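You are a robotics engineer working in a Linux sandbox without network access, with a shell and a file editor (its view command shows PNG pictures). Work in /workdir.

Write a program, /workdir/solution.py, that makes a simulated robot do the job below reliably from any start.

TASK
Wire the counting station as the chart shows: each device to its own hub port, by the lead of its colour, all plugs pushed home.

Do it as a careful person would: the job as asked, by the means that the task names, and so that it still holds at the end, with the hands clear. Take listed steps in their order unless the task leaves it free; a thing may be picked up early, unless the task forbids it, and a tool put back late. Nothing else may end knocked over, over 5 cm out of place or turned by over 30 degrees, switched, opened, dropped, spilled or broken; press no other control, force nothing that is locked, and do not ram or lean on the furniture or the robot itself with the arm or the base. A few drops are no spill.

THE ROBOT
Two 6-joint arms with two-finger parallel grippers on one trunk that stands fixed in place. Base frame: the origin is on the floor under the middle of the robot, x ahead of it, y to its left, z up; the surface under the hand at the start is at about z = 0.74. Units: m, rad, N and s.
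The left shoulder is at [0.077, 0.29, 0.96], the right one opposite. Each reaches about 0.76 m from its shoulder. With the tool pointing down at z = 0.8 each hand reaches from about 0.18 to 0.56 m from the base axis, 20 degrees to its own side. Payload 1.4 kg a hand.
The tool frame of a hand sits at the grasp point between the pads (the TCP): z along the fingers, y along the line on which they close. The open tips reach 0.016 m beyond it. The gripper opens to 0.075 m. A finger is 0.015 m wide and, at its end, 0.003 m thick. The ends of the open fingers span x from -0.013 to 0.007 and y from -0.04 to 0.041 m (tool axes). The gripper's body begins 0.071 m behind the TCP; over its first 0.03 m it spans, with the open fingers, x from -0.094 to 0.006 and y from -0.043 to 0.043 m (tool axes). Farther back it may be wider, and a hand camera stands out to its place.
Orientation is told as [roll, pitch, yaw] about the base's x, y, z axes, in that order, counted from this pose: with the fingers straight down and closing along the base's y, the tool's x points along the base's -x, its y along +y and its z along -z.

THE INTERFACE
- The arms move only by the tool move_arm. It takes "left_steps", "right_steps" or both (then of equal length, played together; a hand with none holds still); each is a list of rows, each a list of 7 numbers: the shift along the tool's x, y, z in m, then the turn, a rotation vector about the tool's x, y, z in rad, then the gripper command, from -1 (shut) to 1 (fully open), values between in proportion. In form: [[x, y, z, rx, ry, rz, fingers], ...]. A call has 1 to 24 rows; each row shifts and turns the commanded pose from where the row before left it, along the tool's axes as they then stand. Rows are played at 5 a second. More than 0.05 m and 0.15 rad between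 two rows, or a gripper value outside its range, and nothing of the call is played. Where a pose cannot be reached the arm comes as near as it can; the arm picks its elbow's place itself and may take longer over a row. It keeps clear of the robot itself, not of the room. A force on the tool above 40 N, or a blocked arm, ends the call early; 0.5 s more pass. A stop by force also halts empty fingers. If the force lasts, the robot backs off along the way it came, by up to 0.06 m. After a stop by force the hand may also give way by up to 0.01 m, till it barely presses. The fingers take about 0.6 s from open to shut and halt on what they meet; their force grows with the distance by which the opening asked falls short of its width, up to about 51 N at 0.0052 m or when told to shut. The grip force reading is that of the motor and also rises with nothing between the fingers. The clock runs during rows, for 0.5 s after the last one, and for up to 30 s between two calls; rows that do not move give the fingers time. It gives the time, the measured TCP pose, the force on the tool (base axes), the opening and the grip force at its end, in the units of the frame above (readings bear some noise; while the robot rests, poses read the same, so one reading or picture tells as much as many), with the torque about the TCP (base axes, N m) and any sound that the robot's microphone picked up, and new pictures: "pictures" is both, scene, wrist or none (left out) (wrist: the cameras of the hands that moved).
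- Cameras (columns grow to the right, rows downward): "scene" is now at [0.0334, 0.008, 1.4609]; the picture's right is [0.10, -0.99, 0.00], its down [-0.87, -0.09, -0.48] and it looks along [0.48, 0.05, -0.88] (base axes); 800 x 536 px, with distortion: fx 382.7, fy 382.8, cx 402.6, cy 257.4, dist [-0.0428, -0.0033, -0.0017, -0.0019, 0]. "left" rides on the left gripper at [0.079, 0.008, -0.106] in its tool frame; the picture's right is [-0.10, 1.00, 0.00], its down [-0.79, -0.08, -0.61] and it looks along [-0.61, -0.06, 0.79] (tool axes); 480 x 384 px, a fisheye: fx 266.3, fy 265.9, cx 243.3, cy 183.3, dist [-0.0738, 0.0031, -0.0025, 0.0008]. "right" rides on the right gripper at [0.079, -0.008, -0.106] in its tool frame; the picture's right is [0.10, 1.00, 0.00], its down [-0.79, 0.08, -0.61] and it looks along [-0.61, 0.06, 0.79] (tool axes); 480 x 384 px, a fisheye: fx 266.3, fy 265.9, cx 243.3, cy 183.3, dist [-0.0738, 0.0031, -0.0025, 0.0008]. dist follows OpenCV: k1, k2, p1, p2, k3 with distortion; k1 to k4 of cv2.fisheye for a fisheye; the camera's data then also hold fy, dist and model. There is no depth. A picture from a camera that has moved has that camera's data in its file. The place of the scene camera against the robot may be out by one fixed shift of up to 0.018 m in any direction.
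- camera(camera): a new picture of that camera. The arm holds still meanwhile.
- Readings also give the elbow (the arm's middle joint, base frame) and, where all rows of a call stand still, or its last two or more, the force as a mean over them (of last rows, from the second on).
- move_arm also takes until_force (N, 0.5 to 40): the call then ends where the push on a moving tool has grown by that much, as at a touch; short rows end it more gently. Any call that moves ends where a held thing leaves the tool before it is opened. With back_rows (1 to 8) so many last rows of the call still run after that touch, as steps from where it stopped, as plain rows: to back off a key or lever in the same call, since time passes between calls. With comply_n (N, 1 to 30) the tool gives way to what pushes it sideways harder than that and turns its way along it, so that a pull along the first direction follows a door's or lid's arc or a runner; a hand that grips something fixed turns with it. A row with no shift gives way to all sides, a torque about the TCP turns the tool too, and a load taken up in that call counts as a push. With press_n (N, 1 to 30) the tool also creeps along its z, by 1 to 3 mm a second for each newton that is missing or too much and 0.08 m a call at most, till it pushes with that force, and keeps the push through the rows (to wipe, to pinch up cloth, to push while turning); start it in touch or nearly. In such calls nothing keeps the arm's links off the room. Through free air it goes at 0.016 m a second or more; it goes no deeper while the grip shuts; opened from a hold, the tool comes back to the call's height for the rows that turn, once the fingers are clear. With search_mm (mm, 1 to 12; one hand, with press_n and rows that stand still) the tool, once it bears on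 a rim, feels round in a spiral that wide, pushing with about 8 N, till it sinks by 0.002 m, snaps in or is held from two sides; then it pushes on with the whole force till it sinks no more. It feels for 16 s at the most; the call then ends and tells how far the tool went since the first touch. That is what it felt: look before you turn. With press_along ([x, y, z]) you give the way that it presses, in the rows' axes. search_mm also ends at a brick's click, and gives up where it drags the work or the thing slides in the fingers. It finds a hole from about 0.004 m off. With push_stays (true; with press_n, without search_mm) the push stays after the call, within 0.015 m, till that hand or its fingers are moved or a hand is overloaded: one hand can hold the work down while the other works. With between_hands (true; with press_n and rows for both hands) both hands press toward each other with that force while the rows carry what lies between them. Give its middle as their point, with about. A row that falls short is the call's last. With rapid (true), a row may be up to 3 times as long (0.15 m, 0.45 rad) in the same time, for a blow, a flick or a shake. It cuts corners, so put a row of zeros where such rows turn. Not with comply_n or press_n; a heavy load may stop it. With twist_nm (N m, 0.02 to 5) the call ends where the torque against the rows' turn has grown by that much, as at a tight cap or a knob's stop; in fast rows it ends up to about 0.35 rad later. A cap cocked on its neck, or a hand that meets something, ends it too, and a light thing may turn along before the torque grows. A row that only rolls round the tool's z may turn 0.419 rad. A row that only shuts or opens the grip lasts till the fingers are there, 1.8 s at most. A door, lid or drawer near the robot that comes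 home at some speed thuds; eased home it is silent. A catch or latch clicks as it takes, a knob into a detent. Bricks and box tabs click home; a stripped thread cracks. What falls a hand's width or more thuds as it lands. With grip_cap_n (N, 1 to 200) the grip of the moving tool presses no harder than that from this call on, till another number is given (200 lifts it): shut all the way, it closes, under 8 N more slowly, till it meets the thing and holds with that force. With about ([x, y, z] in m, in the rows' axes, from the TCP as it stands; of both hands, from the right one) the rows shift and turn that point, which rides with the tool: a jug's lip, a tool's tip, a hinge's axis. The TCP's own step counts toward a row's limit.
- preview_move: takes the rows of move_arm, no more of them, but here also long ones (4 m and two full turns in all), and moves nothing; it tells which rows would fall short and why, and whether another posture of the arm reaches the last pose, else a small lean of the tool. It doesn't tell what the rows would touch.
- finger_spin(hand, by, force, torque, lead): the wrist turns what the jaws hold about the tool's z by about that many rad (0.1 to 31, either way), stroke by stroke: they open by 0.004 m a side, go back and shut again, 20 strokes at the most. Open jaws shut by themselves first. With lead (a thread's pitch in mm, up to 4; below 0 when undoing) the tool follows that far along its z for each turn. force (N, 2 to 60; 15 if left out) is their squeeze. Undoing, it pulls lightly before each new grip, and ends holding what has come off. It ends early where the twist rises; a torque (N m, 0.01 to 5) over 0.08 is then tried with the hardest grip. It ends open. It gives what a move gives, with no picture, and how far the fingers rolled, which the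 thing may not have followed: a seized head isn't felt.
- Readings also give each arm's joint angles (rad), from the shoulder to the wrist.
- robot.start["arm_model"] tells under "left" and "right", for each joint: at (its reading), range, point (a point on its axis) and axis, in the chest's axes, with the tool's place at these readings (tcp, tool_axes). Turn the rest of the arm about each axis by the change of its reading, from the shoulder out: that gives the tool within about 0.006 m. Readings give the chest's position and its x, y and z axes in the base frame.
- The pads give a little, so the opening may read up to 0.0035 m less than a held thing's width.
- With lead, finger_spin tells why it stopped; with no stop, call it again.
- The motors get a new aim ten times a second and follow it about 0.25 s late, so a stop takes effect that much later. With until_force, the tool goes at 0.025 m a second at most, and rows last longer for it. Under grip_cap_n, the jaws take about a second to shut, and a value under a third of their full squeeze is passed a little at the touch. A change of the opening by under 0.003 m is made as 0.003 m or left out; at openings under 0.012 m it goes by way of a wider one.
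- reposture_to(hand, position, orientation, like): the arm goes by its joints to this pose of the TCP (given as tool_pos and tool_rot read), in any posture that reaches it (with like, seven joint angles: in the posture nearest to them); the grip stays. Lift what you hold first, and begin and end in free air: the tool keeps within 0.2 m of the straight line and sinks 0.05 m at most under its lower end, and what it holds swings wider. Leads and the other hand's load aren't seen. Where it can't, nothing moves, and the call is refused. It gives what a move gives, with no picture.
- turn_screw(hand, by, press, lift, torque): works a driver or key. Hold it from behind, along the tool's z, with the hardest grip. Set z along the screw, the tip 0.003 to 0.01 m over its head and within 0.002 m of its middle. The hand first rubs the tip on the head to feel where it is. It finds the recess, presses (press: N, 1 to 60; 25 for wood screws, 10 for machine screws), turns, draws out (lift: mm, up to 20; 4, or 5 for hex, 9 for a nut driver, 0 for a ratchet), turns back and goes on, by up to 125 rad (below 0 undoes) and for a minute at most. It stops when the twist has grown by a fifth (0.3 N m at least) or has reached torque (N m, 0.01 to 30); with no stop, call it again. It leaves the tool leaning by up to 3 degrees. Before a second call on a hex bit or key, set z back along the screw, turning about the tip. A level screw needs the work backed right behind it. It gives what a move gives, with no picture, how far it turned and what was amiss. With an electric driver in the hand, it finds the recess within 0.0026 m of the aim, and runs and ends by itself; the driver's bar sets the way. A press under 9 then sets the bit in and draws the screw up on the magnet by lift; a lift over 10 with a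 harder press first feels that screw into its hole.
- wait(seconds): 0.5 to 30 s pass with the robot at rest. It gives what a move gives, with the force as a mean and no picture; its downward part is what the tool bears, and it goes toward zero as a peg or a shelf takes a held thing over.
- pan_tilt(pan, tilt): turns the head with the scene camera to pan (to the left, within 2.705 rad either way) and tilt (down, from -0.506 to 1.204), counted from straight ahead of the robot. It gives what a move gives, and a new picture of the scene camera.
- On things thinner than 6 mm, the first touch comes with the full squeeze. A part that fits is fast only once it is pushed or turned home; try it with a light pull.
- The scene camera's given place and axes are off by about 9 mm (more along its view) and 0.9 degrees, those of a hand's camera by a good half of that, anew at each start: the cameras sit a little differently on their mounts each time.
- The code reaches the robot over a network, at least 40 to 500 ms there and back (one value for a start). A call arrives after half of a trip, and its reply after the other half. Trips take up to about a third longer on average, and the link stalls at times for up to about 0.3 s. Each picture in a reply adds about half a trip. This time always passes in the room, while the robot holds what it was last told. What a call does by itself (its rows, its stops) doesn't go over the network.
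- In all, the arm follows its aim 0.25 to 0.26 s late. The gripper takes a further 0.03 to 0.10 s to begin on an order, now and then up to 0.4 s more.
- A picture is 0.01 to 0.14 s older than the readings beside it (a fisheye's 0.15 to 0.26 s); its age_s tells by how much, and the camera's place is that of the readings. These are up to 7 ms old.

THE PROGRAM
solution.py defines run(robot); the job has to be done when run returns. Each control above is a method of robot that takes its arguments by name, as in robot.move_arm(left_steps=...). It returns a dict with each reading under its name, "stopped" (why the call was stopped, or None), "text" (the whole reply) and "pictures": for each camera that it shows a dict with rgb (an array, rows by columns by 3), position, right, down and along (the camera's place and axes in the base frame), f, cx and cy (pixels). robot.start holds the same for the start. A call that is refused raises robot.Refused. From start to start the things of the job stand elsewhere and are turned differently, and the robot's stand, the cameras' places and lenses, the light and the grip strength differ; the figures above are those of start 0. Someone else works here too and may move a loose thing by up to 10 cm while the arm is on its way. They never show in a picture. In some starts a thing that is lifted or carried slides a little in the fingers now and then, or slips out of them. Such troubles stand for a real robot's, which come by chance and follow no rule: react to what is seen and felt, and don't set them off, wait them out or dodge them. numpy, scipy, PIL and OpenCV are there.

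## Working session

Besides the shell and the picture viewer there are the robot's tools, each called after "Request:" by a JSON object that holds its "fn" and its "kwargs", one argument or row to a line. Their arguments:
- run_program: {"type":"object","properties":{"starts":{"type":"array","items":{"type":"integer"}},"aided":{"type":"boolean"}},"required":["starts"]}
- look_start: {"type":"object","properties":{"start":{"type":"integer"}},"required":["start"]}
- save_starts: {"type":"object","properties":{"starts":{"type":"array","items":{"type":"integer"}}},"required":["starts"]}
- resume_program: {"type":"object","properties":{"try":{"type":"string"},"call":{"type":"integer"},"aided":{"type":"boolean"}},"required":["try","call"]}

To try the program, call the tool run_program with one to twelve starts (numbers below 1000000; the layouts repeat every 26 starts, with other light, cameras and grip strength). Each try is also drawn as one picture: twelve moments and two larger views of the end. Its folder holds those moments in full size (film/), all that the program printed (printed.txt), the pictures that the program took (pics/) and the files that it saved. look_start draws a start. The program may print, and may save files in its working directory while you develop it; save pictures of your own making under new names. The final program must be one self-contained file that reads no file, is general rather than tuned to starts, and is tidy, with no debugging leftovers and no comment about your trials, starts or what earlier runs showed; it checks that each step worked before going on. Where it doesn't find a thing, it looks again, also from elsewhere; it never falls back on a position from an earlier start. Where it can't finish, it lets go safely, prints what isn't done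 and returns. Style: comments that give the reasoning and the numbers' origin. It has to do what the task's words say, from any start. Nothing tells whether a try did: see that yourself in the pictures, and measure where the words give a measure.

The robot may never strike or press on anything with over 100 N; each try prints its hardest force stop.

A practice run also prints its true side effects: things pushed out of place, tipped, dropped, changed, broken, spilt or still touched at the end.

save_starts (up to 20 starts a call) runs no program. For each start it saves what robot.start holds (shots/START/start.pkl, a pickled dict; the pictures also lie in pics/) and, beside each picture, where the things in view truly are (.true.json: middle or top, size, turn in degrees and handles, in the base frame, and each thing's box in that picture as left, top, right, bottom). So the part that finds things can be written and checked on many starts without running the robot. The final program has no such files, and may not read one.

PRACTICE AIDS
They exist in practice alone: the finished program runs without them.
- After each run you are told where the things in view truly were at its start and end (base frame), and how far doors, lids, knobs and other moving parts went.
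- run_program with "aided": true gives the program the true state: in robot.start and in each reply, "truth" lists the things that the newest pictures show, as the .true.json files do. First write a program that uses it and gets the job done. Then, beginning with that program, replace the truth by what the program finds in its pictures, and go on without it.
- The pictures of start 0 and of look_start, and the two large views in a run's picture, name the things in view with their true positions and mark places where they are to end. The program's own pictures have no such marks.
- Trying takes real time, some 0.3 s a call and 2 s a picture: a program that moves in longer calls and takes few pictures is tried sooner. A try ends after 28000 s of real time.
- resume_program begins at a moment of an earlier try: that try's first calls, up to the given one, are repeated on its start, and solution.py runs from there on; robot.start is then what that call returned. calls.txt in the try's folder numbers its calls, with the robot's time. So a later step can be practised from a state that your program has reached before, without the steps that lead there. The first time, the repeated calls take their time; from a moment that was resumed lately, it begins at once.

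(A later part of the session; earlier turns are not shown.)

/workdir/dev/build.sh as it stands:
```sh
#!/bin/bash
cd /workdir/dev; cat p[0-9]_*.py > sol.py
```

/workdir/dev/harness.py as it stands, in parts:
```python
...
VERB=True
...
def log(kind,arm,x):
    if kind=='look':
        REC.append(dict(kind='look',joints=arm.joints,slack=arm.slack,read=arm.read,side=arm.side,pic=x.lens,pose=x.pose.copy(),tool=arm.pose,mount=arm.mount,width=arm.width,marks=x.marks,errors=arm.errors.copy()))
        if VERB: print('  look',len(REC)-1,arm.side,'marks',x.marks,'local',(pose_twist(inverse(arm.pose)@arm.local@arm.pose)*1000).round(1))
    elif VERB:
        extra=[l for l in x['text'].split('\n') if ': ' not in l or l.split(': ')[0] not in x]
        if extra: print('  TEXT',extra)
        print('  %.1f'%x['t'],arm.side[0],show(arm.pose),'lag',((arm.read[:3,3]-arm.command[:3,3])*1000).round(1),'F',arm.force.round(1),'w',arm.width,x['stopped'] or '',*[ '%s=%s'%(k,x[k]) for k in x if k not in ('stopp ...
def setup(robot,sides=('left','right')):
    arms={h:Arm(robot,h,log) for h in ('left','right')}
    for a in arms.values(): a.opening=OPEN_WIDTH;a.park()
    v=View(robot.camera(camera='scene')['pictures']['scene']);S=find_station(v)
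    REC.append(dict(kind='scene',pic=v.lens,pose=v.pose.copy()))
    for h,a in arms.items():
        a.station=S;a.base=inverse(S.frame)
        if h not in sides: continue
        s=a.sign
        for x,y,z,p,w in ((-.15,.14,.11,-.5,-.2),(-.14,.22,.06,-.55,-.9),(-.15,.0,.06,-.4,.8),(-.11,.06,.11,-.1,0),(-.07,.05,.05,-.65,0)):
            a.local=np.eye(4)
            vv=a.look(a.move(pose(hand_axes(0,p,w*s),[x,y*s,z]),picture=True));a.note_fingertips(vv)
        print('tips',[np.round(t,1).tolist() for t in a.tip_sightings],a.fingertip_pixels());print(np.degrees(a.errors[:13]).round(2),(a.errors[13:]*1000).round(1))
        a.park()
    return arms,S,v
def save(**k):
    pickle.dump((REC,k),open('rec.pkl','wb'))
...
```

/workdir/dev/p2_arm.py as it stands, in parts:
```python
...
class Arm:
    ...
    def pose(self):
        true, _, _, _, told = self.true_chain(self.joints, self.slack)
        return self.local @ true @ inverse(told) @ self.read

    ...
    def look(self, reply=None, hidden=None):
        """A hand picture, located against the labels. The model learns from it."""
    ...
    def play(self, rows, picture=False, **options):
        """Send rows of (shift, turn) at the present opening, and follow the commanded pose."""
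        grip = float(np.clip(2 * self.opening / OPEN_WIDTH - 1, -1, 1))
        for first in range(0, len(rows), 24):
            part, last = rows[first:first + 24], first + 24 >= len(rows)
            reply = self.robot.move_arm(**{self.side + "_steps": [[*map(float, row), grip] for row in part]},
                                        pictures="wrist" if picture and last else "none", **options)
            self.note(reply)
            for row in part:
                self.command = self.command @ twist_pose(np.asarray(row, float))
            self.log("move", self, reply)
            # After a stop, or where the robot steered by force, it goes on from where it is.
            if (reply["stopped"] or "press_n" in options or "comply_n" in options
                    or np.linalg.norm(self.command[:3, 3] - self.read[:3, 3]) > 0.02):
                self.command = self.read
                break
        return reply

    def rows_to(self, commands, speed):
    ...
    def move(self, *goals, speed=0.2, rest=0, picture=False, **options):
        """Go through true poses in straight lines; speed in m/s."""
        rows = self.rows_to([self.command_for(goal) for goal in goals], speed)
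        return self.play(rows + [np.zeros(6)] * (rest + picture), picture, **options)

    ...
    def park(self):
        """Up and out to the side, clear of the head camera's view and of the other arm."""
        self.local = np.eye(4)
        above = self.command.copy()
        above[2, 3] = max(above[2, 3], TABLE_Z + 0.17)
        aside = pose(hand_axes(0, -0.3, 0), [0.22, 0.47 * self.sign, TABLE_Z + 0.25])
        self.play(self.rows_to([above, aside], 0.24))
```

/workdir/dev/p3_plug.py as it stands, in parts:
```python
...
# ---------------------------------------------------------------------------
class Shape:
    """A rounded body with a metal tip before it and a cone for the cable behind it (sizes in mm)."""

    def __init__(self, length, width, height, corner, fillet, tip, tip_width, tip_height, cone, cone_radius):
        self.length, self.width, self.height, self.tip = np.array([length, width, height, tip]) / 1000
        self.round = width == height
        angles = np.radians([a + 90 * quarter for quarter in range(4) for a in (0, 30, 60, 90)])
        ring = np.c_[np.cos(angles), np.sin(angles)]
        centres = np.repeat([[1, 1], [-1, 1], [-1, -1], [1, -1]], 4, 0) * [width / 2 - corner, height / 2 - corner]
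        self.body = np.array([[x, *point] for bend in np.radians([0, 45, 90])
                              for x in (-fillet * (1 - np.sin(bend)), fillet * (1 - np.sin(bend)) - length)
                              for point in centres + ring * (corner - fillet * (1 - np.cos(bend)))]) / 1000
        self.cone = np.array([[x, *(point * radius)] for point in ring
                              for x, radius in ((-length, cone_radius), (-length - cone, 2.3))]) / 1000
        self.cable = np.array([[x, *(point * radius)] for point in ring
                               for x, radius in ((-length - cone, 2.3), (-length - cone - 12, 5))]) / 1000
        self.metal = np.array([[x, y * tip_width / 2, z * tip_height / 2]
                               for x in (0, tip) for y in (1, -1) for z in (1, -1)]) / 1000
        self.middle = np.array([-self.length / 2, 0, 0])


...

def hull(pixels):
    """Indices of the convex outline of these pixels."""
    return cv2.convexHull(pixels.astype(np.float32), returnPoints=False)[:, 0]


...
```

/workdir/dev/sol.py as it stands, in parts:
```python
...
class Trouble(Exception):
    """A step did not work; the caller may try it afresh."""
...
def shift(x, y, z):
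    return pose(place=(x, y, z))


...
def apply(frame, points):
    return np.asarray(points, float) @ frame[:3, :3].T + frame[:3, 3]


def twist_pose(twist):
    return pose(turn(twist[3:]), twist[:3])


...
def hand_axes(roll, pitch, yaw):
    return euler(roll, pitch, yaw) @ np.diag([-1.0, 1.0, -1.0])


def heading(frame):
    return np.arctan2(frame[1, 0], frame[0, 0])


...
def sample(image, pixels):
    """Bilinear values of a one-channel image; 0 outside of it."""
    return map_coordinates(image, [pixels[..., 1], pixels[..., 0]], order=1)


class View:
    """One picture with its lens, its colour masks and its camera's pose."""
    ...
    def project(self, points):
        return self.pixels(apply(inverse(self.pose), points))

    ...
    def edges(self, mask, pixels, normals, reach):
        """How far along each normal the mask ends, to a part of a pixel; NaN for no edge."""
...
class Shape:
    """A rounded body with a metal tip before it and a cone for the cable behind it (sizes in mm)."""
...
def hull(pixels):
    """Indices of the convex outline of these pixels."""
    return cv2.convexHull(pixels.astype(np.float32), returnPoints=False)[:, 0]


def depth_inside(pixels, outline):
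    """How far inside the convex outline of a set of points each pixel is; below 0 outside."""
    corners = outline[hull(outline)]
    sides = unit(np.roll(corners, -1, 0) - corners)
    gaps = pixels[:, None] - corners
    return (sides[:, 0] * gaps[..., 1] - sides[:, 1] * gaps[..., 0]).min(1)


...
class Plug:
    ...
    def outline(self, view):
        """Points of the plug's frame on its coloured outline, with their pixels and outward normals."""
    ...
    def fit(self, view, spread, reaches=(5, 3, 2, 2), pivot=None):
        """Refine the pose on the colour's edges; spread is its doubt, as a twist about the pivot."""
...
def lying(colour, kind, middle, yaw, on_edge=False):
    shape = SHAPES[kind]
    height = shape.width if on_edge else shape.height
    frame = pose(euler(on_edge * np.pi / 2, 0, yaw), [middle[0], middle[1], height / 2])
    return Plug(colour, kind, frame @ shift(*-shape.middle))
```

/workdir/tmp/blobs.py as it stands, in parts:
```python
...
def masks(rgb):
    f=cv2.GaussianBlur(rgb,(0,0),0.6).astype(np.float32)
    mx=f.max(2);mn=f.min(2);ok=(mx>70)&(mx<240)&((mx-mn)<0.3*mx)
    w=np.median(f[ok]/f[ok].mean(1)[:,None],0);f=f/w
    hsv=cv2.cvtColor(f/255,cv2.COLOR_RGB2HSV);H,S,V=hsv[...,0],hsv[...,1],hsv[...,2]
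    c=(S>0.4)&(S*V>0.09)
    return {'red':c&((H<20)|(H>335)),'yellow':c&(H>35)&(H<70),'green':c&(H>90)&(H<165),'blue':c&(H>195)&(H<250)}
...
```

Request:
{"fn": "run_program", "kwargs": {
  "starts": [1],
  "aided": true
}}

```text
start 1: the program ran to its end; ended at 27 s after 318 calls; force stops 0; side effects: none; picture: runs/007_start1/film.png
truly, at the start (base frame, m): green lead middle [0.523, 0.374, 0.742]; green flat plug middle [0.384, 0.393, 0.745], turned 72.0 degrees; green barrel plug middle [0.399, 0.439, 0.745], turned 72.0 degrees; blue lead middle [0.329, -0.183, 0.742]; blue flat plug middle [0.299, -0.093, 0.745], turned 4.0 degrees; blue jack plug middle [0.346, -0.087, 0.745], turned 4.0 degrees; red lead middle [0.375, 0.154, 0.742]; red flat plug middle [0.342, 0.068, 0.745], turned 144.0 degrees; red square plug middle [0.302, 0.094, 0.746], turned 144.0 degrees; yellow lead middle [0.5, -0.469, 0.742]; yellow flat plug middle [0.37, -0.5, 0.745], turned 93.0 degrees; yellow slim plug middle [0.369, -0.452, 0.744], turned 93.0 degrees
truly, at the end (base frame, m): green lead middle [0.523, 0.374, 0.742]; green flat plug middle [0.384, 0.393, 0.745], turned 72.0 degrees; green barrel plug middle [0.399, 0.439, 0.745], turned 72.0 degrees; blue lead middle [0.329, -0.183, 0.742]; blue flat plug middle [0.299, -0.093, 0.745], turned 4.0 degrees; blue jack plug middle [0.346, -0.087, 0.745], turned 4.0 degrees; red lead middle [0.375, 0.154, 0.742]; red flat plug middle [0.342, 0.068, 0.745], turned 144.0 degrees; red square plug middle [0.302, 0.094, 0.746], turned 144.0 degrees; yellow lead middle [0.5, -0.469, 0.742]; yellow flat plug middle [0.37, -0.5, 0.745], turned 93.0 degrees; yellow slim plug middle [0.369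, -0.452, 0.744], turned 93.0 degrees; blank block middle [0.378, -0.641, 0.75], turned -13.0 degrees; figure five block middle [0.436, -0.641, 0.752], turned -84.0 degrees; letter f block middle [0.376, -0.699, 0.752], turned -78.0 degrees; letter r block middle [0.439, -0.694, 0.752], turned -76.0 degrees
.5] w 0.0751 
  4.5 r [ 219.3 -466.9  987.5] [ -0.  -16.7   0.1] lag [-0.9  2.5 -1.4] F [-1.3  0.6 -0.9] w 0.0751 
  6.9 l [394.2 203.8 919.2] [  0.1 -16.3   0.1] lag [-5.3  2.8  1.4] F [-0.4  0.4 -0.2] w 0.0751 
(0.86, -0.65, 60, -0.05, 'left hand would fall short: row 1, 2, 3, 4, 5, 6, 7, 8, 9, 10, 11, 12, 13, 14, 15, 16, 17, 18, 19, 20, 21, 22, 23, 24 (row 1: joint 4 at its end (1 is at the shoulder); short by 0.031 m and 0.122 rad; no clear posture reaches the last pose from here)')
(0.86, -0.65, 60, 0.07, 'left hand would fall short: row 12, 13, 14, 15, 16, 17, 18, 19, 20, 21, 22, 23, 24 (row 12: joint 6 at its end (1 is at the shoulder); short by 0.01 m and 0.0 rad; no clear posture reaches the last pose from here)')
(0.86, -0.65, 60, 0.2, 'left hand would fall short: row 21, 22, 23, 24 (row 21: joint 6 at its end (1 is at the shoulder); short by 0.011 m and 0.0 rad; no clear posture reaches the last pose from here)')
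(0.86, -0.65, 60, 0.33, "left hand would fall short: row 21, 22, 23, 24 (row 21: the arm would meet the robot's body; short by 0.006 m and 0.0 rad; no clear posture reaches the last pose from here)")
(0.86, -0.65, 60, 0.46, "left hand would fall short: row 23, 24 (row 23: the arm would meet the robot's body; short by 0.012 m and 0.0 rad; no clear posture reaches the last pose from here; it does with the tool turned by [0.105, 0.175, 0.157] rad about the base axes)")
(0.86, -0.65, 100, -0.05, 'left hand would fall short: row 1, 2, 3, 4, 5, 6, 7, 8, 9, 10, 11, 12, 13, 14, 15, 16, 17, 18, 19, 20, 21, 22, 23, 24 (row 1: joint 4 at its end (1 is at the shoulder); short by 0.092 m and 0.628 rad; no clear posture reaches the last pose from here)')
(0.86, -0.65, 100, 0.07, 'left hand would fall short: row 1, 2, 3, 4, 5, 6, 7, 8, 9, 10, 11, 12, 13, 14, 15, 16, 17, 18, 19, 20, 21, 22, 23, 24 (row 1: joint 4, 6 at its end (1 is at the shoulder); short by 0.032 m and 0.384 rad; no clear posture reaches the last pose from here)')
(0.86, -0.65, 100, 0.2, 'left hand would fall short: row 1, 2, 3, 4, 5, 6, 7, 8, 9, 10, 11, 12, 13, 14, 15, 16, 17, 18, 19, 20, 21, 22, 23, 24 (row 1: joint 6 at its end (1 is at the shoulder); short by 0.006 m and 0.192 rad; no clear posture reaches the last pose from here)')
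(0.86, -0.65, 100, 0.33, "left hand would fall short: row 21, 22, 23, 24 (row 21: the arm would meet the robot's body; short by 0.008 m and 0.0 rad; no clear posture reaches the last pose from here)")
(0.86, -0.65, 100, 0.46, 'every row is in reach')
```

```bash
cd /workdir; cat > tmp/prev.py <<'EOF'
import pickle,re,collections
o=pickle.load(open('runs/007_start1/prev.pkl','rb'))
T=collections.OrderedDict()
for z,p,w,y,t in o:
    m=re.search(r"\(row (\d+): ([^;]*);",t)
    if not m: s='   --   '
    else:
        r=int(m.group(1));why=m.group(2)
        rows=[int(x) for x in re.search(r"row ([\d, ]+) \(",t).group(1).split(',')]
        k='B' if 'body' in why else 'j' if 'joint' in why else '?' 
        if k=='?' : print(why)
        s='%s%.3f%s '%(k,0.42-0.011*(r-1),' ' if rows[-1]==24 else '*')
    T.setdefault((z,p,w),[]).append(s)
print('                  y=-0.05   0.07    0.2     0.33    0.46')
for k,v in T.items(): print('%5.3f %5.2f %5d '%k,' '.join(v))
EOF
python3 tmp/prev.py | uniq
```

```text
the arm can't take that pose from this posture
                  y=-0.05   0.07    0.2     0.33    0.46
0.755  0.00  -100  B0.233   B0.233   B0.233   B0.233   j0.398  
0.755  0.00   -60  ?0.420   B0.211   B0.211   B0.211   B0.211  
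0.755  0.00   -30  ?0.420   B0.189   B0.189   B0.189   B0.189  
0.755  0.00     0  B0.167   B0.167   B0.189   B0.200   B0.167  
0.755  0.00    30  B0.189   B0.189   B0.189   B0.189      --   
0.755  0.00    60  j0.222   B0.211   B0.211   B0.211      --   
0.755  0.00   100  j0.420   j0.420   B0.233   B0.233      --   
0.755 -0.35  -100  B0.233   B0.233   B0.233   B0.233   j0.420  
0.755 -0.35   -60  B0.222   B0.222   B0.222   B0.222   B0.211  
0.755 -0.35   -30  B0.277   B0.277   B0.277   B0.277   B0.211  
0.755 -0.35     0  B0.288   B0.288   B0.288   B0.299   B0.189  
0.755 -0.35    30  B0.288   B0.277   B0.288   B0.288   B0.288  
0.755 -0.35    60  j0.299   B0.244   B0.244   B0.244   B0.244  
0.755 -0.35   100  j0.420   j0.420   j0.409   B0.233   B0.211  
0.755 -0.65  -100  B0.222   B0.222   B0.222   j0.409   j0.420  
0.755 -0.65   -60  B0.233   B0.233   B0.233   B0.233   j0.244  
0.755 -0.65   -30  B0.288   B0.288   B0.288   B0.288   B0.222  
0.755 -0.65     0  B0.310   B0.310   B0.310   B0.310   B0.211  
0.755 -0.65    30  B0.299   B0.299   B0.299   B0.299   B0.299  
0.755 -0.65    60  j0.420   j0.299   B0.255   B0.255   B0.255  
0.755 -0.65   100  j0.420   j0.420   j0.420   B0.222   B0.211  
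0.800  0.00  -100  B0.233   B0.233   B0.233   B0.233   j0.398  
0.800  0.00   -60  ?0.420   B0.211   B0.211   B0.211   B0.211  
0.800  0.00   -30  ?0.420   B0.189   B0.189   B0.189   B0.189  
0.800  0.00     0  ?0.420   B0.167   B0.167   B0.200   B0.167  
0.800  0.00    30  B0.189   B0.189   B0.189   B0.200      --   
0.800  0.00    60  j0.222   B0.211   B0.211   B0.211      --   
0.800  0.00   100  j0.420   j0.420   B0.233   B0.233      --   
0.800 -0.35  -100  B0.222   B0.222   B0.222   B0.222   j0.420  
0.800 -0.35   -60  B0.222   B0.222   B0.222   B0.222   B0.211  
0.800 -0.35   -30  B0.211   B0.211   B0.211   B0.211   B0.211  
0.800 -0.35     0  B0.178   B0.178   B0.222   B0.233   B0.178  
0.800 -0.35    30  B0.211   B0.211   B0.211   B0.222   B0.189  
0.800 -0.35    60  j0.299   j0.222   B0.222   B0.222   B0.178  
0.800 -0.35   100  j0.420   j0.420   j0.409   B0.222   B0.211  
0.800 -0.65  -100  B0.211   B0.211   B0.211   j0.409   j0.420  
0.800 -0.65   -60  B0.233   B0.233   B0.233   B0.233   j0.244  
0.800 -0.65   -30  B0.288   B0.288   B0.288   B0.288   B0.222  
0.800 -0.65     0  B0.310   B0.310   B0.310   B0.310   B0.200  
0.800 -0.65    30  B0.299   B0.299   B0.299   B0.299   B0.299  
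0.800 -0.65    60  j0.420   j0.299   B0.255   B0.255   B0.255  
0.800 -0.65   100  j0.420   j0.420   j0.420   B0.211   B0.211  
0.860  0.00  -100  j0.420   B0.200   B0.200   B0.200   j0.398  
0.860  0.00   -60  j0.420   B0.200   B0.200   B0.200   B0.189  
0.860  0.00   -30  j0.420   B0.178   B0.178   B0.178   B0.178  
0.860  0.00     0  j0.420   B0.167   B0.167   B0.211   B0.167  
0.860  0.00    30  B0.178   B0.178   B0.178   B0.211      --   
0.860  0.00    60  j0.222   B0.200   B0.200   B0.200      --   
0.860  0.00   100  j0.420   j0.420   j0.222   B0.200      --   
0.860 -0.35  -100  B0.200   B0.200   B0.200   B0.200   j0.420  
0.860 -0.35   -60  B0.200   B0.200   B0.200   B0.200   B0.189  
0.860 -0.35   -30  B0.178   B0.178   B0.233   B0.178   B0.178  
0.860 -0.35     0     --       --       --    B0.244   B0.167  
0.860 -0.35    30  B0.178   B0.178   B0.178   B0.244      --   
0.860 -0.35    60  j0.420   j0.222   B0.200   B0.200   B0.178  
0.860 -0.35   100  j0.420   j0.420   j0.409   B0.200      --   
0.860 -0.65  -100  B0.200   B0.200   B0.200   j0.409   j0.420  
0.860 -0.65   -60  B0.200   B0.200   B0.200   B0.200   j0.244  
0.860 -0.65   -30  B0.178   B0.178   B0.222   B0.178   B0.178  
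0.860 -0.65     0  B0.167   B0.167   B0.211   B0.244   B0.167  
0.860 -0.65    30  B0.178   B0.178   B0.189   B0.233      --   
0.860 -0.65    60  j0.420   j0.299   j0.200   B0.200   B0.178  
0.860 -0.65   100  j0.420   j0.420   j0.420   B0.200      --   
```

```bash
cd /workdir; cat > tmp/dims.py <<'EOF'
import sys,pickle; sys.path.insert(0,'/workdir/dev')
from sol import *
np.set_printoptions(linewidth=200,suppress=True)
REC,k=pickle.load(open('runs/005_start3/rec.pkl','rb'))
T=[]
for r in REC:
    if 'name' in r:
        v=View(r['pic']);v.pose=r['pose'];c=r['c']
        col,kind,_=r['name'].split()
        best=None
        for yaw in np.radians([r['yaw']+90,r['yaw']-90]):
            d=np.array([np.cos(yaw),np.sin(yaw),0])
            p=lying(col,kind,c,yaw)
            # coarse search
            bb=None
            for dx in np.arange(-12,13,1.5):
                for dy in np.arange(-12,13,1.5):
                    q=shift(dx/1000,dy/1000,0)@p.frame
                    s=sample(v.masks[col],v.project(apply(q,np.r_[p.shape.body[::3]*[0.9,.8,.8]+[-.0014,0,0],p.shape.cone*[1,.5,.5]]))).sum()
                    if bb is None or s>bb[0]: bb=(s,q)
            p.frame=bb[1]
            p.fit(v,[.005,.005,.001,.01,.01,.1],(6,4,3,2,2))
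            if best is None or p.match>best.match: best=p
        p=best
        print(r['name'],r['marks'],round(p.match,2),(p.middle*1000).round(1),((p.middle-c)*1000).round(1),np.degrees(heading(p.frame)).round(1))
        u=v.project(p.middle);Z=6;W,H=84,72
        x0,y0=int(u[0]-W/2),int(u[1]-H/2)
        im=cv2.getRectSubPix(r['pic']['rgb'],(W,H),(x0+(W-1)/2,y0+(H-1)/2))
        im=cv2.resize(im[:,:,::-1],None,fx=Z,fy=Z,interpolation=cv2.INTER_CUBIC)
        f=lambda px:((px-[x0,y0]+0.5)*Z-0.5)
        for q in f(p.outline(v)[1]): cv2.circle(im,tuple(np.round(q).astype(int)),1,(255,255,255),-1)
        m=v.project(apply(p.frame,p.shape.metal));cv2.polylines(im,[np.round(f(m[hull(m)])).astype(np.int32)],True,(255,0,255),1)
        T.append(im[::-1,::-1])
while len(T)%4: T.append(T[0]*0)
cv2.imwrite('tmp/a.png',np.vstack([np.hstack(T[i:i+4]) for i in range(0,12,4)]))
cv2.imwrite('tmp/b.png',np.vstack([np.hstack(T[i:i+4]) for i in range(12,len(T),4)]))
EOF
python3 tmp/dims.py
```

```text
Traceback (most recent call last):
  File "/workdir/tmp/dims.py", line 11, in <module>
    for yaw in np.radians([r['yaw']+90,r['yaw']-90]):
                           ~^^^^^^^
KeyError: 'yaw'
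```

View /workdir/tmp/b.png

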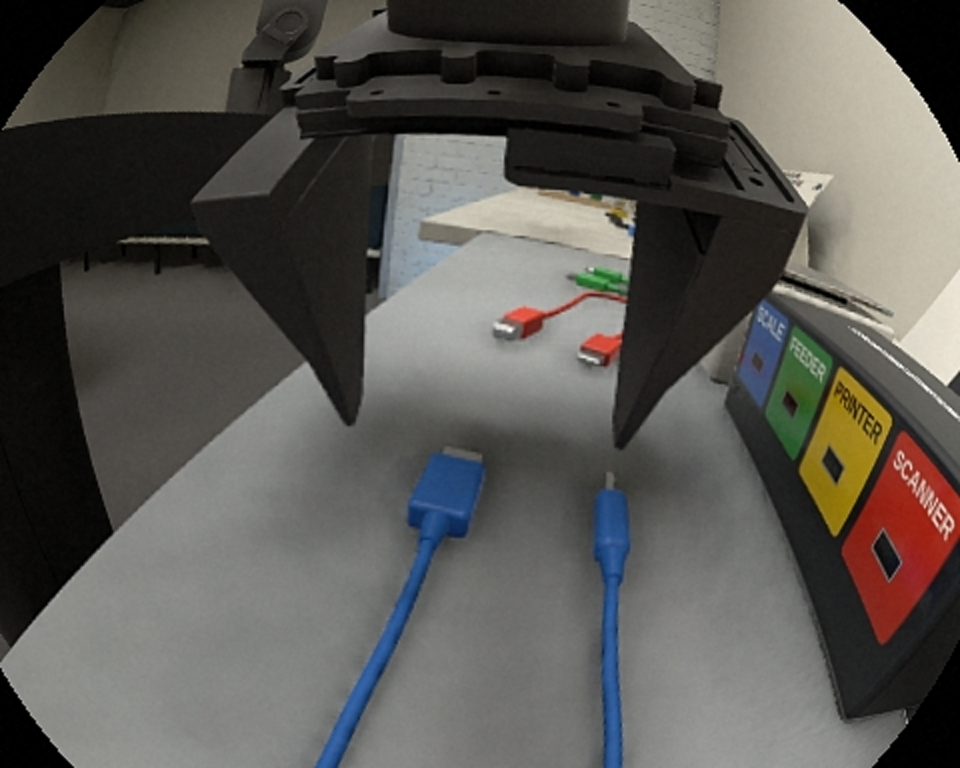

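```bash
cd /workdir; sed -i "s|        best=None\$|        best=None;r['yaw']={'green':104,'blue':-10,'red':176,'yellow':111}[col]-np.degrees(heading(FR))|; s|^T=\[\]|T=[];FR=find_station(View([r for r in REC if r['kind']=='scene'][0]['pic'])).frame|" tmp/dims.py; python3 tmp/dims.py
```

```text
red square plug 179 0.83 [-92.7 116.8   5. ] [ 2.9 12.4 -5.1] -94.3
red square plug 74 0.93 [-94.3 113.3   4.9] [ 1.4  8.9 -5.2] -94.2
red square plug 102 0.92 [-91.9 115.2   4.1] [ 3.7 10.8 -5.9] 85.4
red square plug 242 0.87 [-92.4 117.1   5. ] [ 3.3 12.7 -5. ] -94.0
green barrel plug 42 0.75 [-86.1 442.7   4. ] [ 5.1 11.3 -6. ] -165.7
green barrel plug 0 0.77 [-87.3 435.7   6.2] [ 3.9  4.2 -3.8] -166.5
green barrel plug 95 0.45 [-85.2 445.1   4.7] [ 5.9 13.6 -5.2] 10.3
red flat plug 171 0.82 [-44.7 113.2   3. ] [ 2.9 10.2 -6.1] -94.1
red flat plug 134 0.9 [-44.6 114.1   2.6] [ 3.1 11.  -6.5] -95.0
red flat plug 133 0.9 [-43.2 110.    1.3] [ 4.4  7.  -7.8] 85.5
red flat plug 246 0.82 [-44.1 113.1   2.6] [ 3.6 10.1 -6.5] -93.8
blue jack plug 195 0.8 [ -49.6 -122.7    5.8] [-6.4 -8.3 -4.7] 80.0
blue jack plug 121 0.75 [ -49.5 -121.2    6.2] [-6.3 -6.8 -4.4] 79.9
blue jack plug 118 0.77 [ -49.2 -124.1    5.4] [-6.  -9.7 -5.2] -100.8
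blue jack plug 248 0.8 [ -52.  -122.8    5.7] [-8.8 -8.4 -4.8] 80.8
yellow slim plug 56 0.88 [ -41.  -419.5    3.3] [-6.9 -6.2 -6.9] -159.0
yellow slim plug 0 0.88 [ -40.6 -419.9    4.3] [-6.5 -6.6 -5.9] -158.3
yellow slim plug 33 0.92 [ -42.1 -417.4    3.9] [-8.1 -4.1 -6.3] -159.7
yellow slim plug 79 0.88 [ -41.5 -419.8    2.7] [-7.4 -6.5 -7.5] -159.5
blue flat plug 190 0.84 [ -94.2 -113.1    3. ] [-2.9 -5.4 -7.5] 79.6
blue flat plug 136 0.9 [ -94.2 -115.8    2.4] [-2.9 -8.1 -8.2] 79.6
blue flat plug 134 0.95 [ -95.5 -111.5    3.4] [-4.3 -3.8 -7.2] -100.6
blue flat plug 252 0.8 [ -92.3 -112.9    2.9] [-1.  -5.2 -7.6] 79.4
```

View /workdir/tmp/b.png

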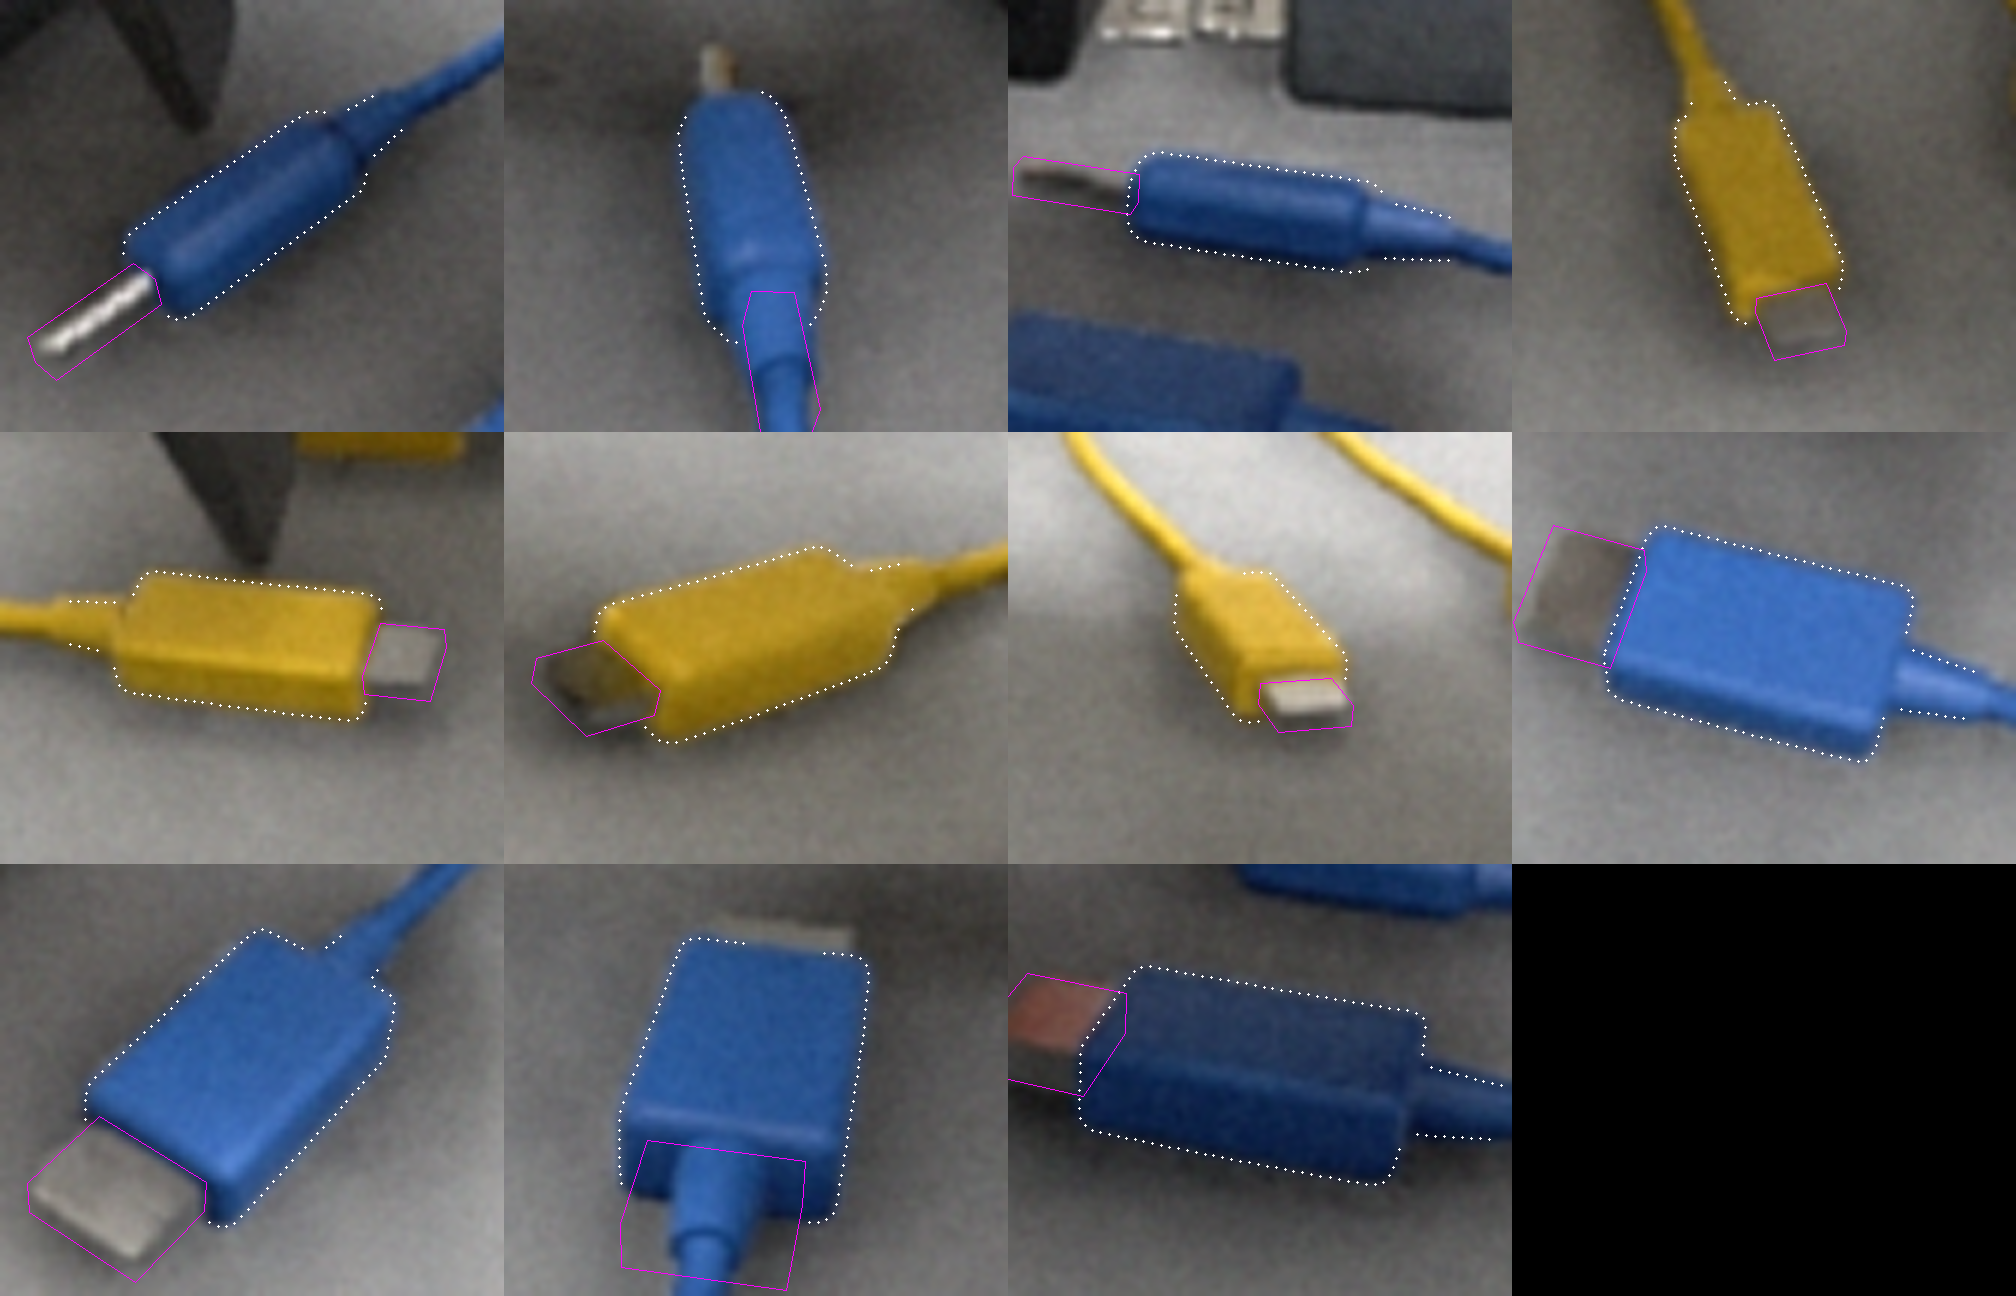

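```bash
cd /workdir; cat > tmp/dims2.py <<'EOF'
import sys,pickle; sys.path.insert(0,'/workdir/dev')
import sol
from sol import *
from scipy.optimize import least_squares
np.set_printoptions(linewidth=200,suppress=True)
REC,k=pickle.load(open('runs/005_start3/rec.pkl','rb'))
P0={"flat": [28, 17, 9.5, 1.5, 1.5, 10, 12, 4.5, 9, 3.2],"square": [28, 15, 12, 1.5, 1.5, 13, 12, 8.5, 9, 3.2],"slim": [28, 13, 8, 1.5, 1.5, 7, 8.3, 2.6, 9, 3.0],"barrel": [28, 11, 11, 4.5, 2, 10, 5.5, 5.5, 9, 3.2],"jack": [28, 10, 10, 4.5, 2, 14, 3.5, 3.5, 9, 3.2]}
Y={'green':-166,'blue':80,'red':-94,'yellow':-159}
G={}
for r in REC:
    if 'name' in r and r['marks']>30:
        v=View(r['pic']);v.pose=r['pose'];c=r['c']
        col,kind,_=r['name'].split()
        p=lying(col,kind,c,np.radians(Y[col]));bb=None
        for dx in np.arange(-15,16,1.5):
            for dy in np.arange(-15,16,1.5):
                q=shift(dx/1000,dy/1000,0)@p.frame
                s=sample(v.masks[col],v.project(apply(q,np.r_[p.shape.body[::3]*[0.9,.8,.8]+[-.0014,0,0],p.shape.cone*[1,.5,.5]]))).sum()
                if bb is None or s>bb[0]: bb=(s,q)
        p.frame=bb[1];p.fit(v,[.005,.005,.0003,.01,.01,.1],(6,4,3,2,2))
        G.setdefault(r['name'],[]).append((v,p))
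for name,L in G.items():
    kind=name.split()[1];par=np.array(P0[kind],float);idx=[0,1,2,3,4,9]
    for it in range(3):
        E=[]
        for v,p in L:
            p.shape=Shape(*par);pts,px,n=p.outline(v);f=v.edges(v.masks[p.colour],px,n,2);g=np.isfinite(f);E.append(px[g]+f[g,None]*n[g])
        def res(x):
            q=par.copy();q[idx]+=x[:6];S=Shape(*q);R=[x[:6]/[5,2,2,2,2,2]*0.3]
            for i,(v,p) in enumerate(L):
                t=x[6+3*i:9+3*i];F=p.frame@twist_pose(np.array([t[0]/1000,t[1]/1000,0,0,0,t[2]/50]));F[2,3]=q[2]/2000
                R.append(np.maximum(depth_inside(E[i],v.project(apply(F,S.body))),depth_inside(E[i],v.project(apply(F,S.cone)))))
            return np.concatenate(R)
        s=least_squares(res,np.zeros(6+3*len(L))+1e-3,loss='soft_l1',f_scale=0.3,diff_step=None,x_scale=1.0,jac='3-point')
        par[idx]+=s.x[:6]
        for i,(v,p) in enumerate(L):
            t=s.x[6+3*i:9+3*i];p.frame=p.frame@twist_pose(np.array([t[0]/1000,t[1]/1000,0,0,0,t[2]/50]));p.frame[2,3]=par[2]/2000
    print(name,len(L),par[idx].round(2),'rms',np.median(abs(s.fun)).round(3))
    for v,p in L: print('    ',(p.frame[:3,3]*1000).round(1),np.degrees(heading(p.frame)).round(1))
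EOF
python3 tmp/dims2.py
```

```text
red square plug 4 [27.85 14.89 12.07  1.9   2.08  4.16] rms 0.183
     [-94.4 102.9   6. ] -94.0
     [-95.7  98.6   6. ] -93.9
     [-93.4 104.2   6. ] -94.1
     [-95.2 103.2   6. ] -93.7
green barrel plug 2 [29.19 10.76  9.27  4.79  1.63  3.48] rms 0.309
     [-100.8  439.1    4.6] -165.9
     [-102.   442.     4.6] -168.6
red flat plug 4 [27.73 16.85  9.08  1.94  1.97  4.15] rms 0.164
     [-47.1  99.4   4.5] -93.8
     [-47.1  98.6   4.5] -94.2
     [-46.6 100.7   4.5] -93.1
     [-49.6  99.4   4.5] -94.1
blue jack plug 4 [27.51  9.7   9.54  3.08  3.11  3.94] rms 0.127
     [ -46.2 -108.5    4.8] 80.0
     [ -45.8 -108.2    4.8] 79.6
     [ -46.4 -109.7    4.8] 79.5
     [ -47.7 -108.4    4.8] 81.0
yellow slim plug 3 [28.15 12.59  7.8   0.92  2.13  3.9 ] rms 0.166
     [ -54.7 -424.8    3.9] -158.4
     [ -55.2 -422.     3.9] -160.5
     [ -57.4 -424.9    3.9] -158.9
blue flat plug 4 [27.89 16.77  9.46  1.91  1.87  4.04] rms 0.131
     [-92.6 -99.4   4.7] 79.7
     [ -92.3 -100.3    4.7] 79.6
     [-93.2 -99.9   4.7] 79.6
     [-92.9 -99.2   4.7] 80.2
```

```bash
cd /workdir; python3 - <<'EOF'
import re
s=open('dev/p3_plug.py').read()
a=s.index('class Shape:');b=s.index('def hull(')
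s=s[:a]+'''BODY, CONE = 0.028, 0.009    # lengths of every plug's body and of the cone behind it


class Shape:
    """A rounded body with a metal tip before it and a cone for the cable behind it (sizes in mm)."""

    def __init__(self, width, height, corner, tip, tip_width, tip_height):
        self.width, self.height, self.tip = np.array([width, height, tip]) / 1000
        self.round = width == height
        angles = np.radians([a + 90 * quarter for quarter in range(4) for a in (0, 30, 60, 90)])
        ring = np.c_[np.cos(angles), np.sin(angles)]
        centres = np.repeat([[1, 1], [-1, 1], [-1, -1], [1, -1]], 4, 0) * [width / 2 - corner, height / 2 - corner]
        self.body = np.array([[x, *point] for bend in np.radians([0, 45, 90])
                              for x in (corner * (np.sin(bend) - 1), corner * (1 - np.sin(bend)) - 1000 * BODY)
                              for point in centres + ring * corner * np.cos(bend)]) / 1000
        self.cone = np.array([[x, *(point * radius)] for point in ring
                              for x, radius in ((-BODY, 0.004), (-BODY - CONE, 0.0026))])
        self.cable = np.array([[x, *(point * radius)] for point in ring
                               for x, radius in ((-BODY - CONE, 0.0023), (-BODY - CONE - 0.012, 0.005))])
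        self.metal = np.array([[x, y * tip_width / 2, z * tip_height / 2]
                               for x in (0, tip) for y in (1, -1) for z in (1, -1)]) / 1000
        self.middle = np.array([-BODY / 2, 0, 0])


SHAPES = {"flat": Shape(16.8, 9.4, 1.9, 9, 12, 4.5), "square": Shape(14.8, 11.9, 1.9, 13, 12, 8),
          "slim": Shape(12.7, 7.8, 1.6, 7, 8.3, 2.6), "barrel": Shape(10.7, 10.7, 3.5, 9, 5.5, 5.5),
          "jack": Shape(9.7, 9.7, 3.1, 14, 3.5, 3.5)}


'''+s[b:]
open('dev/p3_plug.py','w').write(s)
s=open('dev/p2_arm.py').read()
s=s.replace('''            if (reply["stopped"] or "press_n" in options or "comply_n" in options
                    or np.linalg.norm(self.command[:3, 3] - self.read[:3, 3]) > 0.02):
                self.command = self.read
                break
''','''            short = "out of reach" in reply["text"]
            if reply["stopped"] or short or "press_n" in options:
                self.command = self.read
                if short:
                    raise Trouble(f"the {self.side} arm fell short")
                break
''')
open('dev/p2_arm.py','w').write(s)
s=open('dev/harness.py').read()
s=s.replace("((-.15,.14,.11,-.5,-.2),(-.14,.22,.06,-.55,-.9),(-.15,.0,.06,-.4,.8),(-.11,.06,.11,-.1,0),(-.07,.05,.05,-.65,0))","((-.13,.14,.13,-.5,-.2),(-.13,.22,.07,-.55,-.9),(-.07,.05,.05,-.65,0),(-.12,.0,.06,-.4,.8),(-.11,.06,.11,-.1,0))")
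s=s.replace("    elif VERB:\n","    else:\n        REC.append(dict(kind='move',side=arm.side,t=x['t'],joints=arm.joints,read=arm.read,command=arm.command,force=arm.force,width=arm.width))\n        if not VERB: return\n")
open('dev/harness.py','w').write(s)
EOF
dev/build.sh; cat > solution.py <<'EOF'
import sys; sys.path.insert(0,'/workdir/dev')
from harness import *
import harness
def run(robot):
  try:
    arms,S,v=setup(robot)
    rng=np.random.default_rng(0)
    harness.VERB=False
    for h in ('left','right'):
        a=arms[h]
        for y in (0.0,0.25):
            a.move(pose(hand_axes(0,-.65,0),[-.07,y*a.sign,.10]),pose(hand_axes(0,-.65,0),[-.07,y*a.sign,.05]))
            c0=a.command
            for k in range(36):
                s=(1,1,2,4,8,2)[k%6]
                d=np.r_[rng.normal(size=3)*0.001*s,rng.normal(size=3)*0.004*s]
                goal=(a.command if k%6 in (0,1,2) else c0)@twist_pose(d)
                r=a.play(a.rows_to([goal],0.05),picture=k%4==0)
                if k%4==0: a.look(r)
                if k%9==8: a.play([np.zeros(6)]*3)
        a.move(pose(hand_axes(0,-.65,0),[-.1,y*a.sign,.15]));a.park()
  finally:
    save(start={k:v for k,v in robot.start.items() if k!='pictures'})
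EOF
```

```text
(no output)
```

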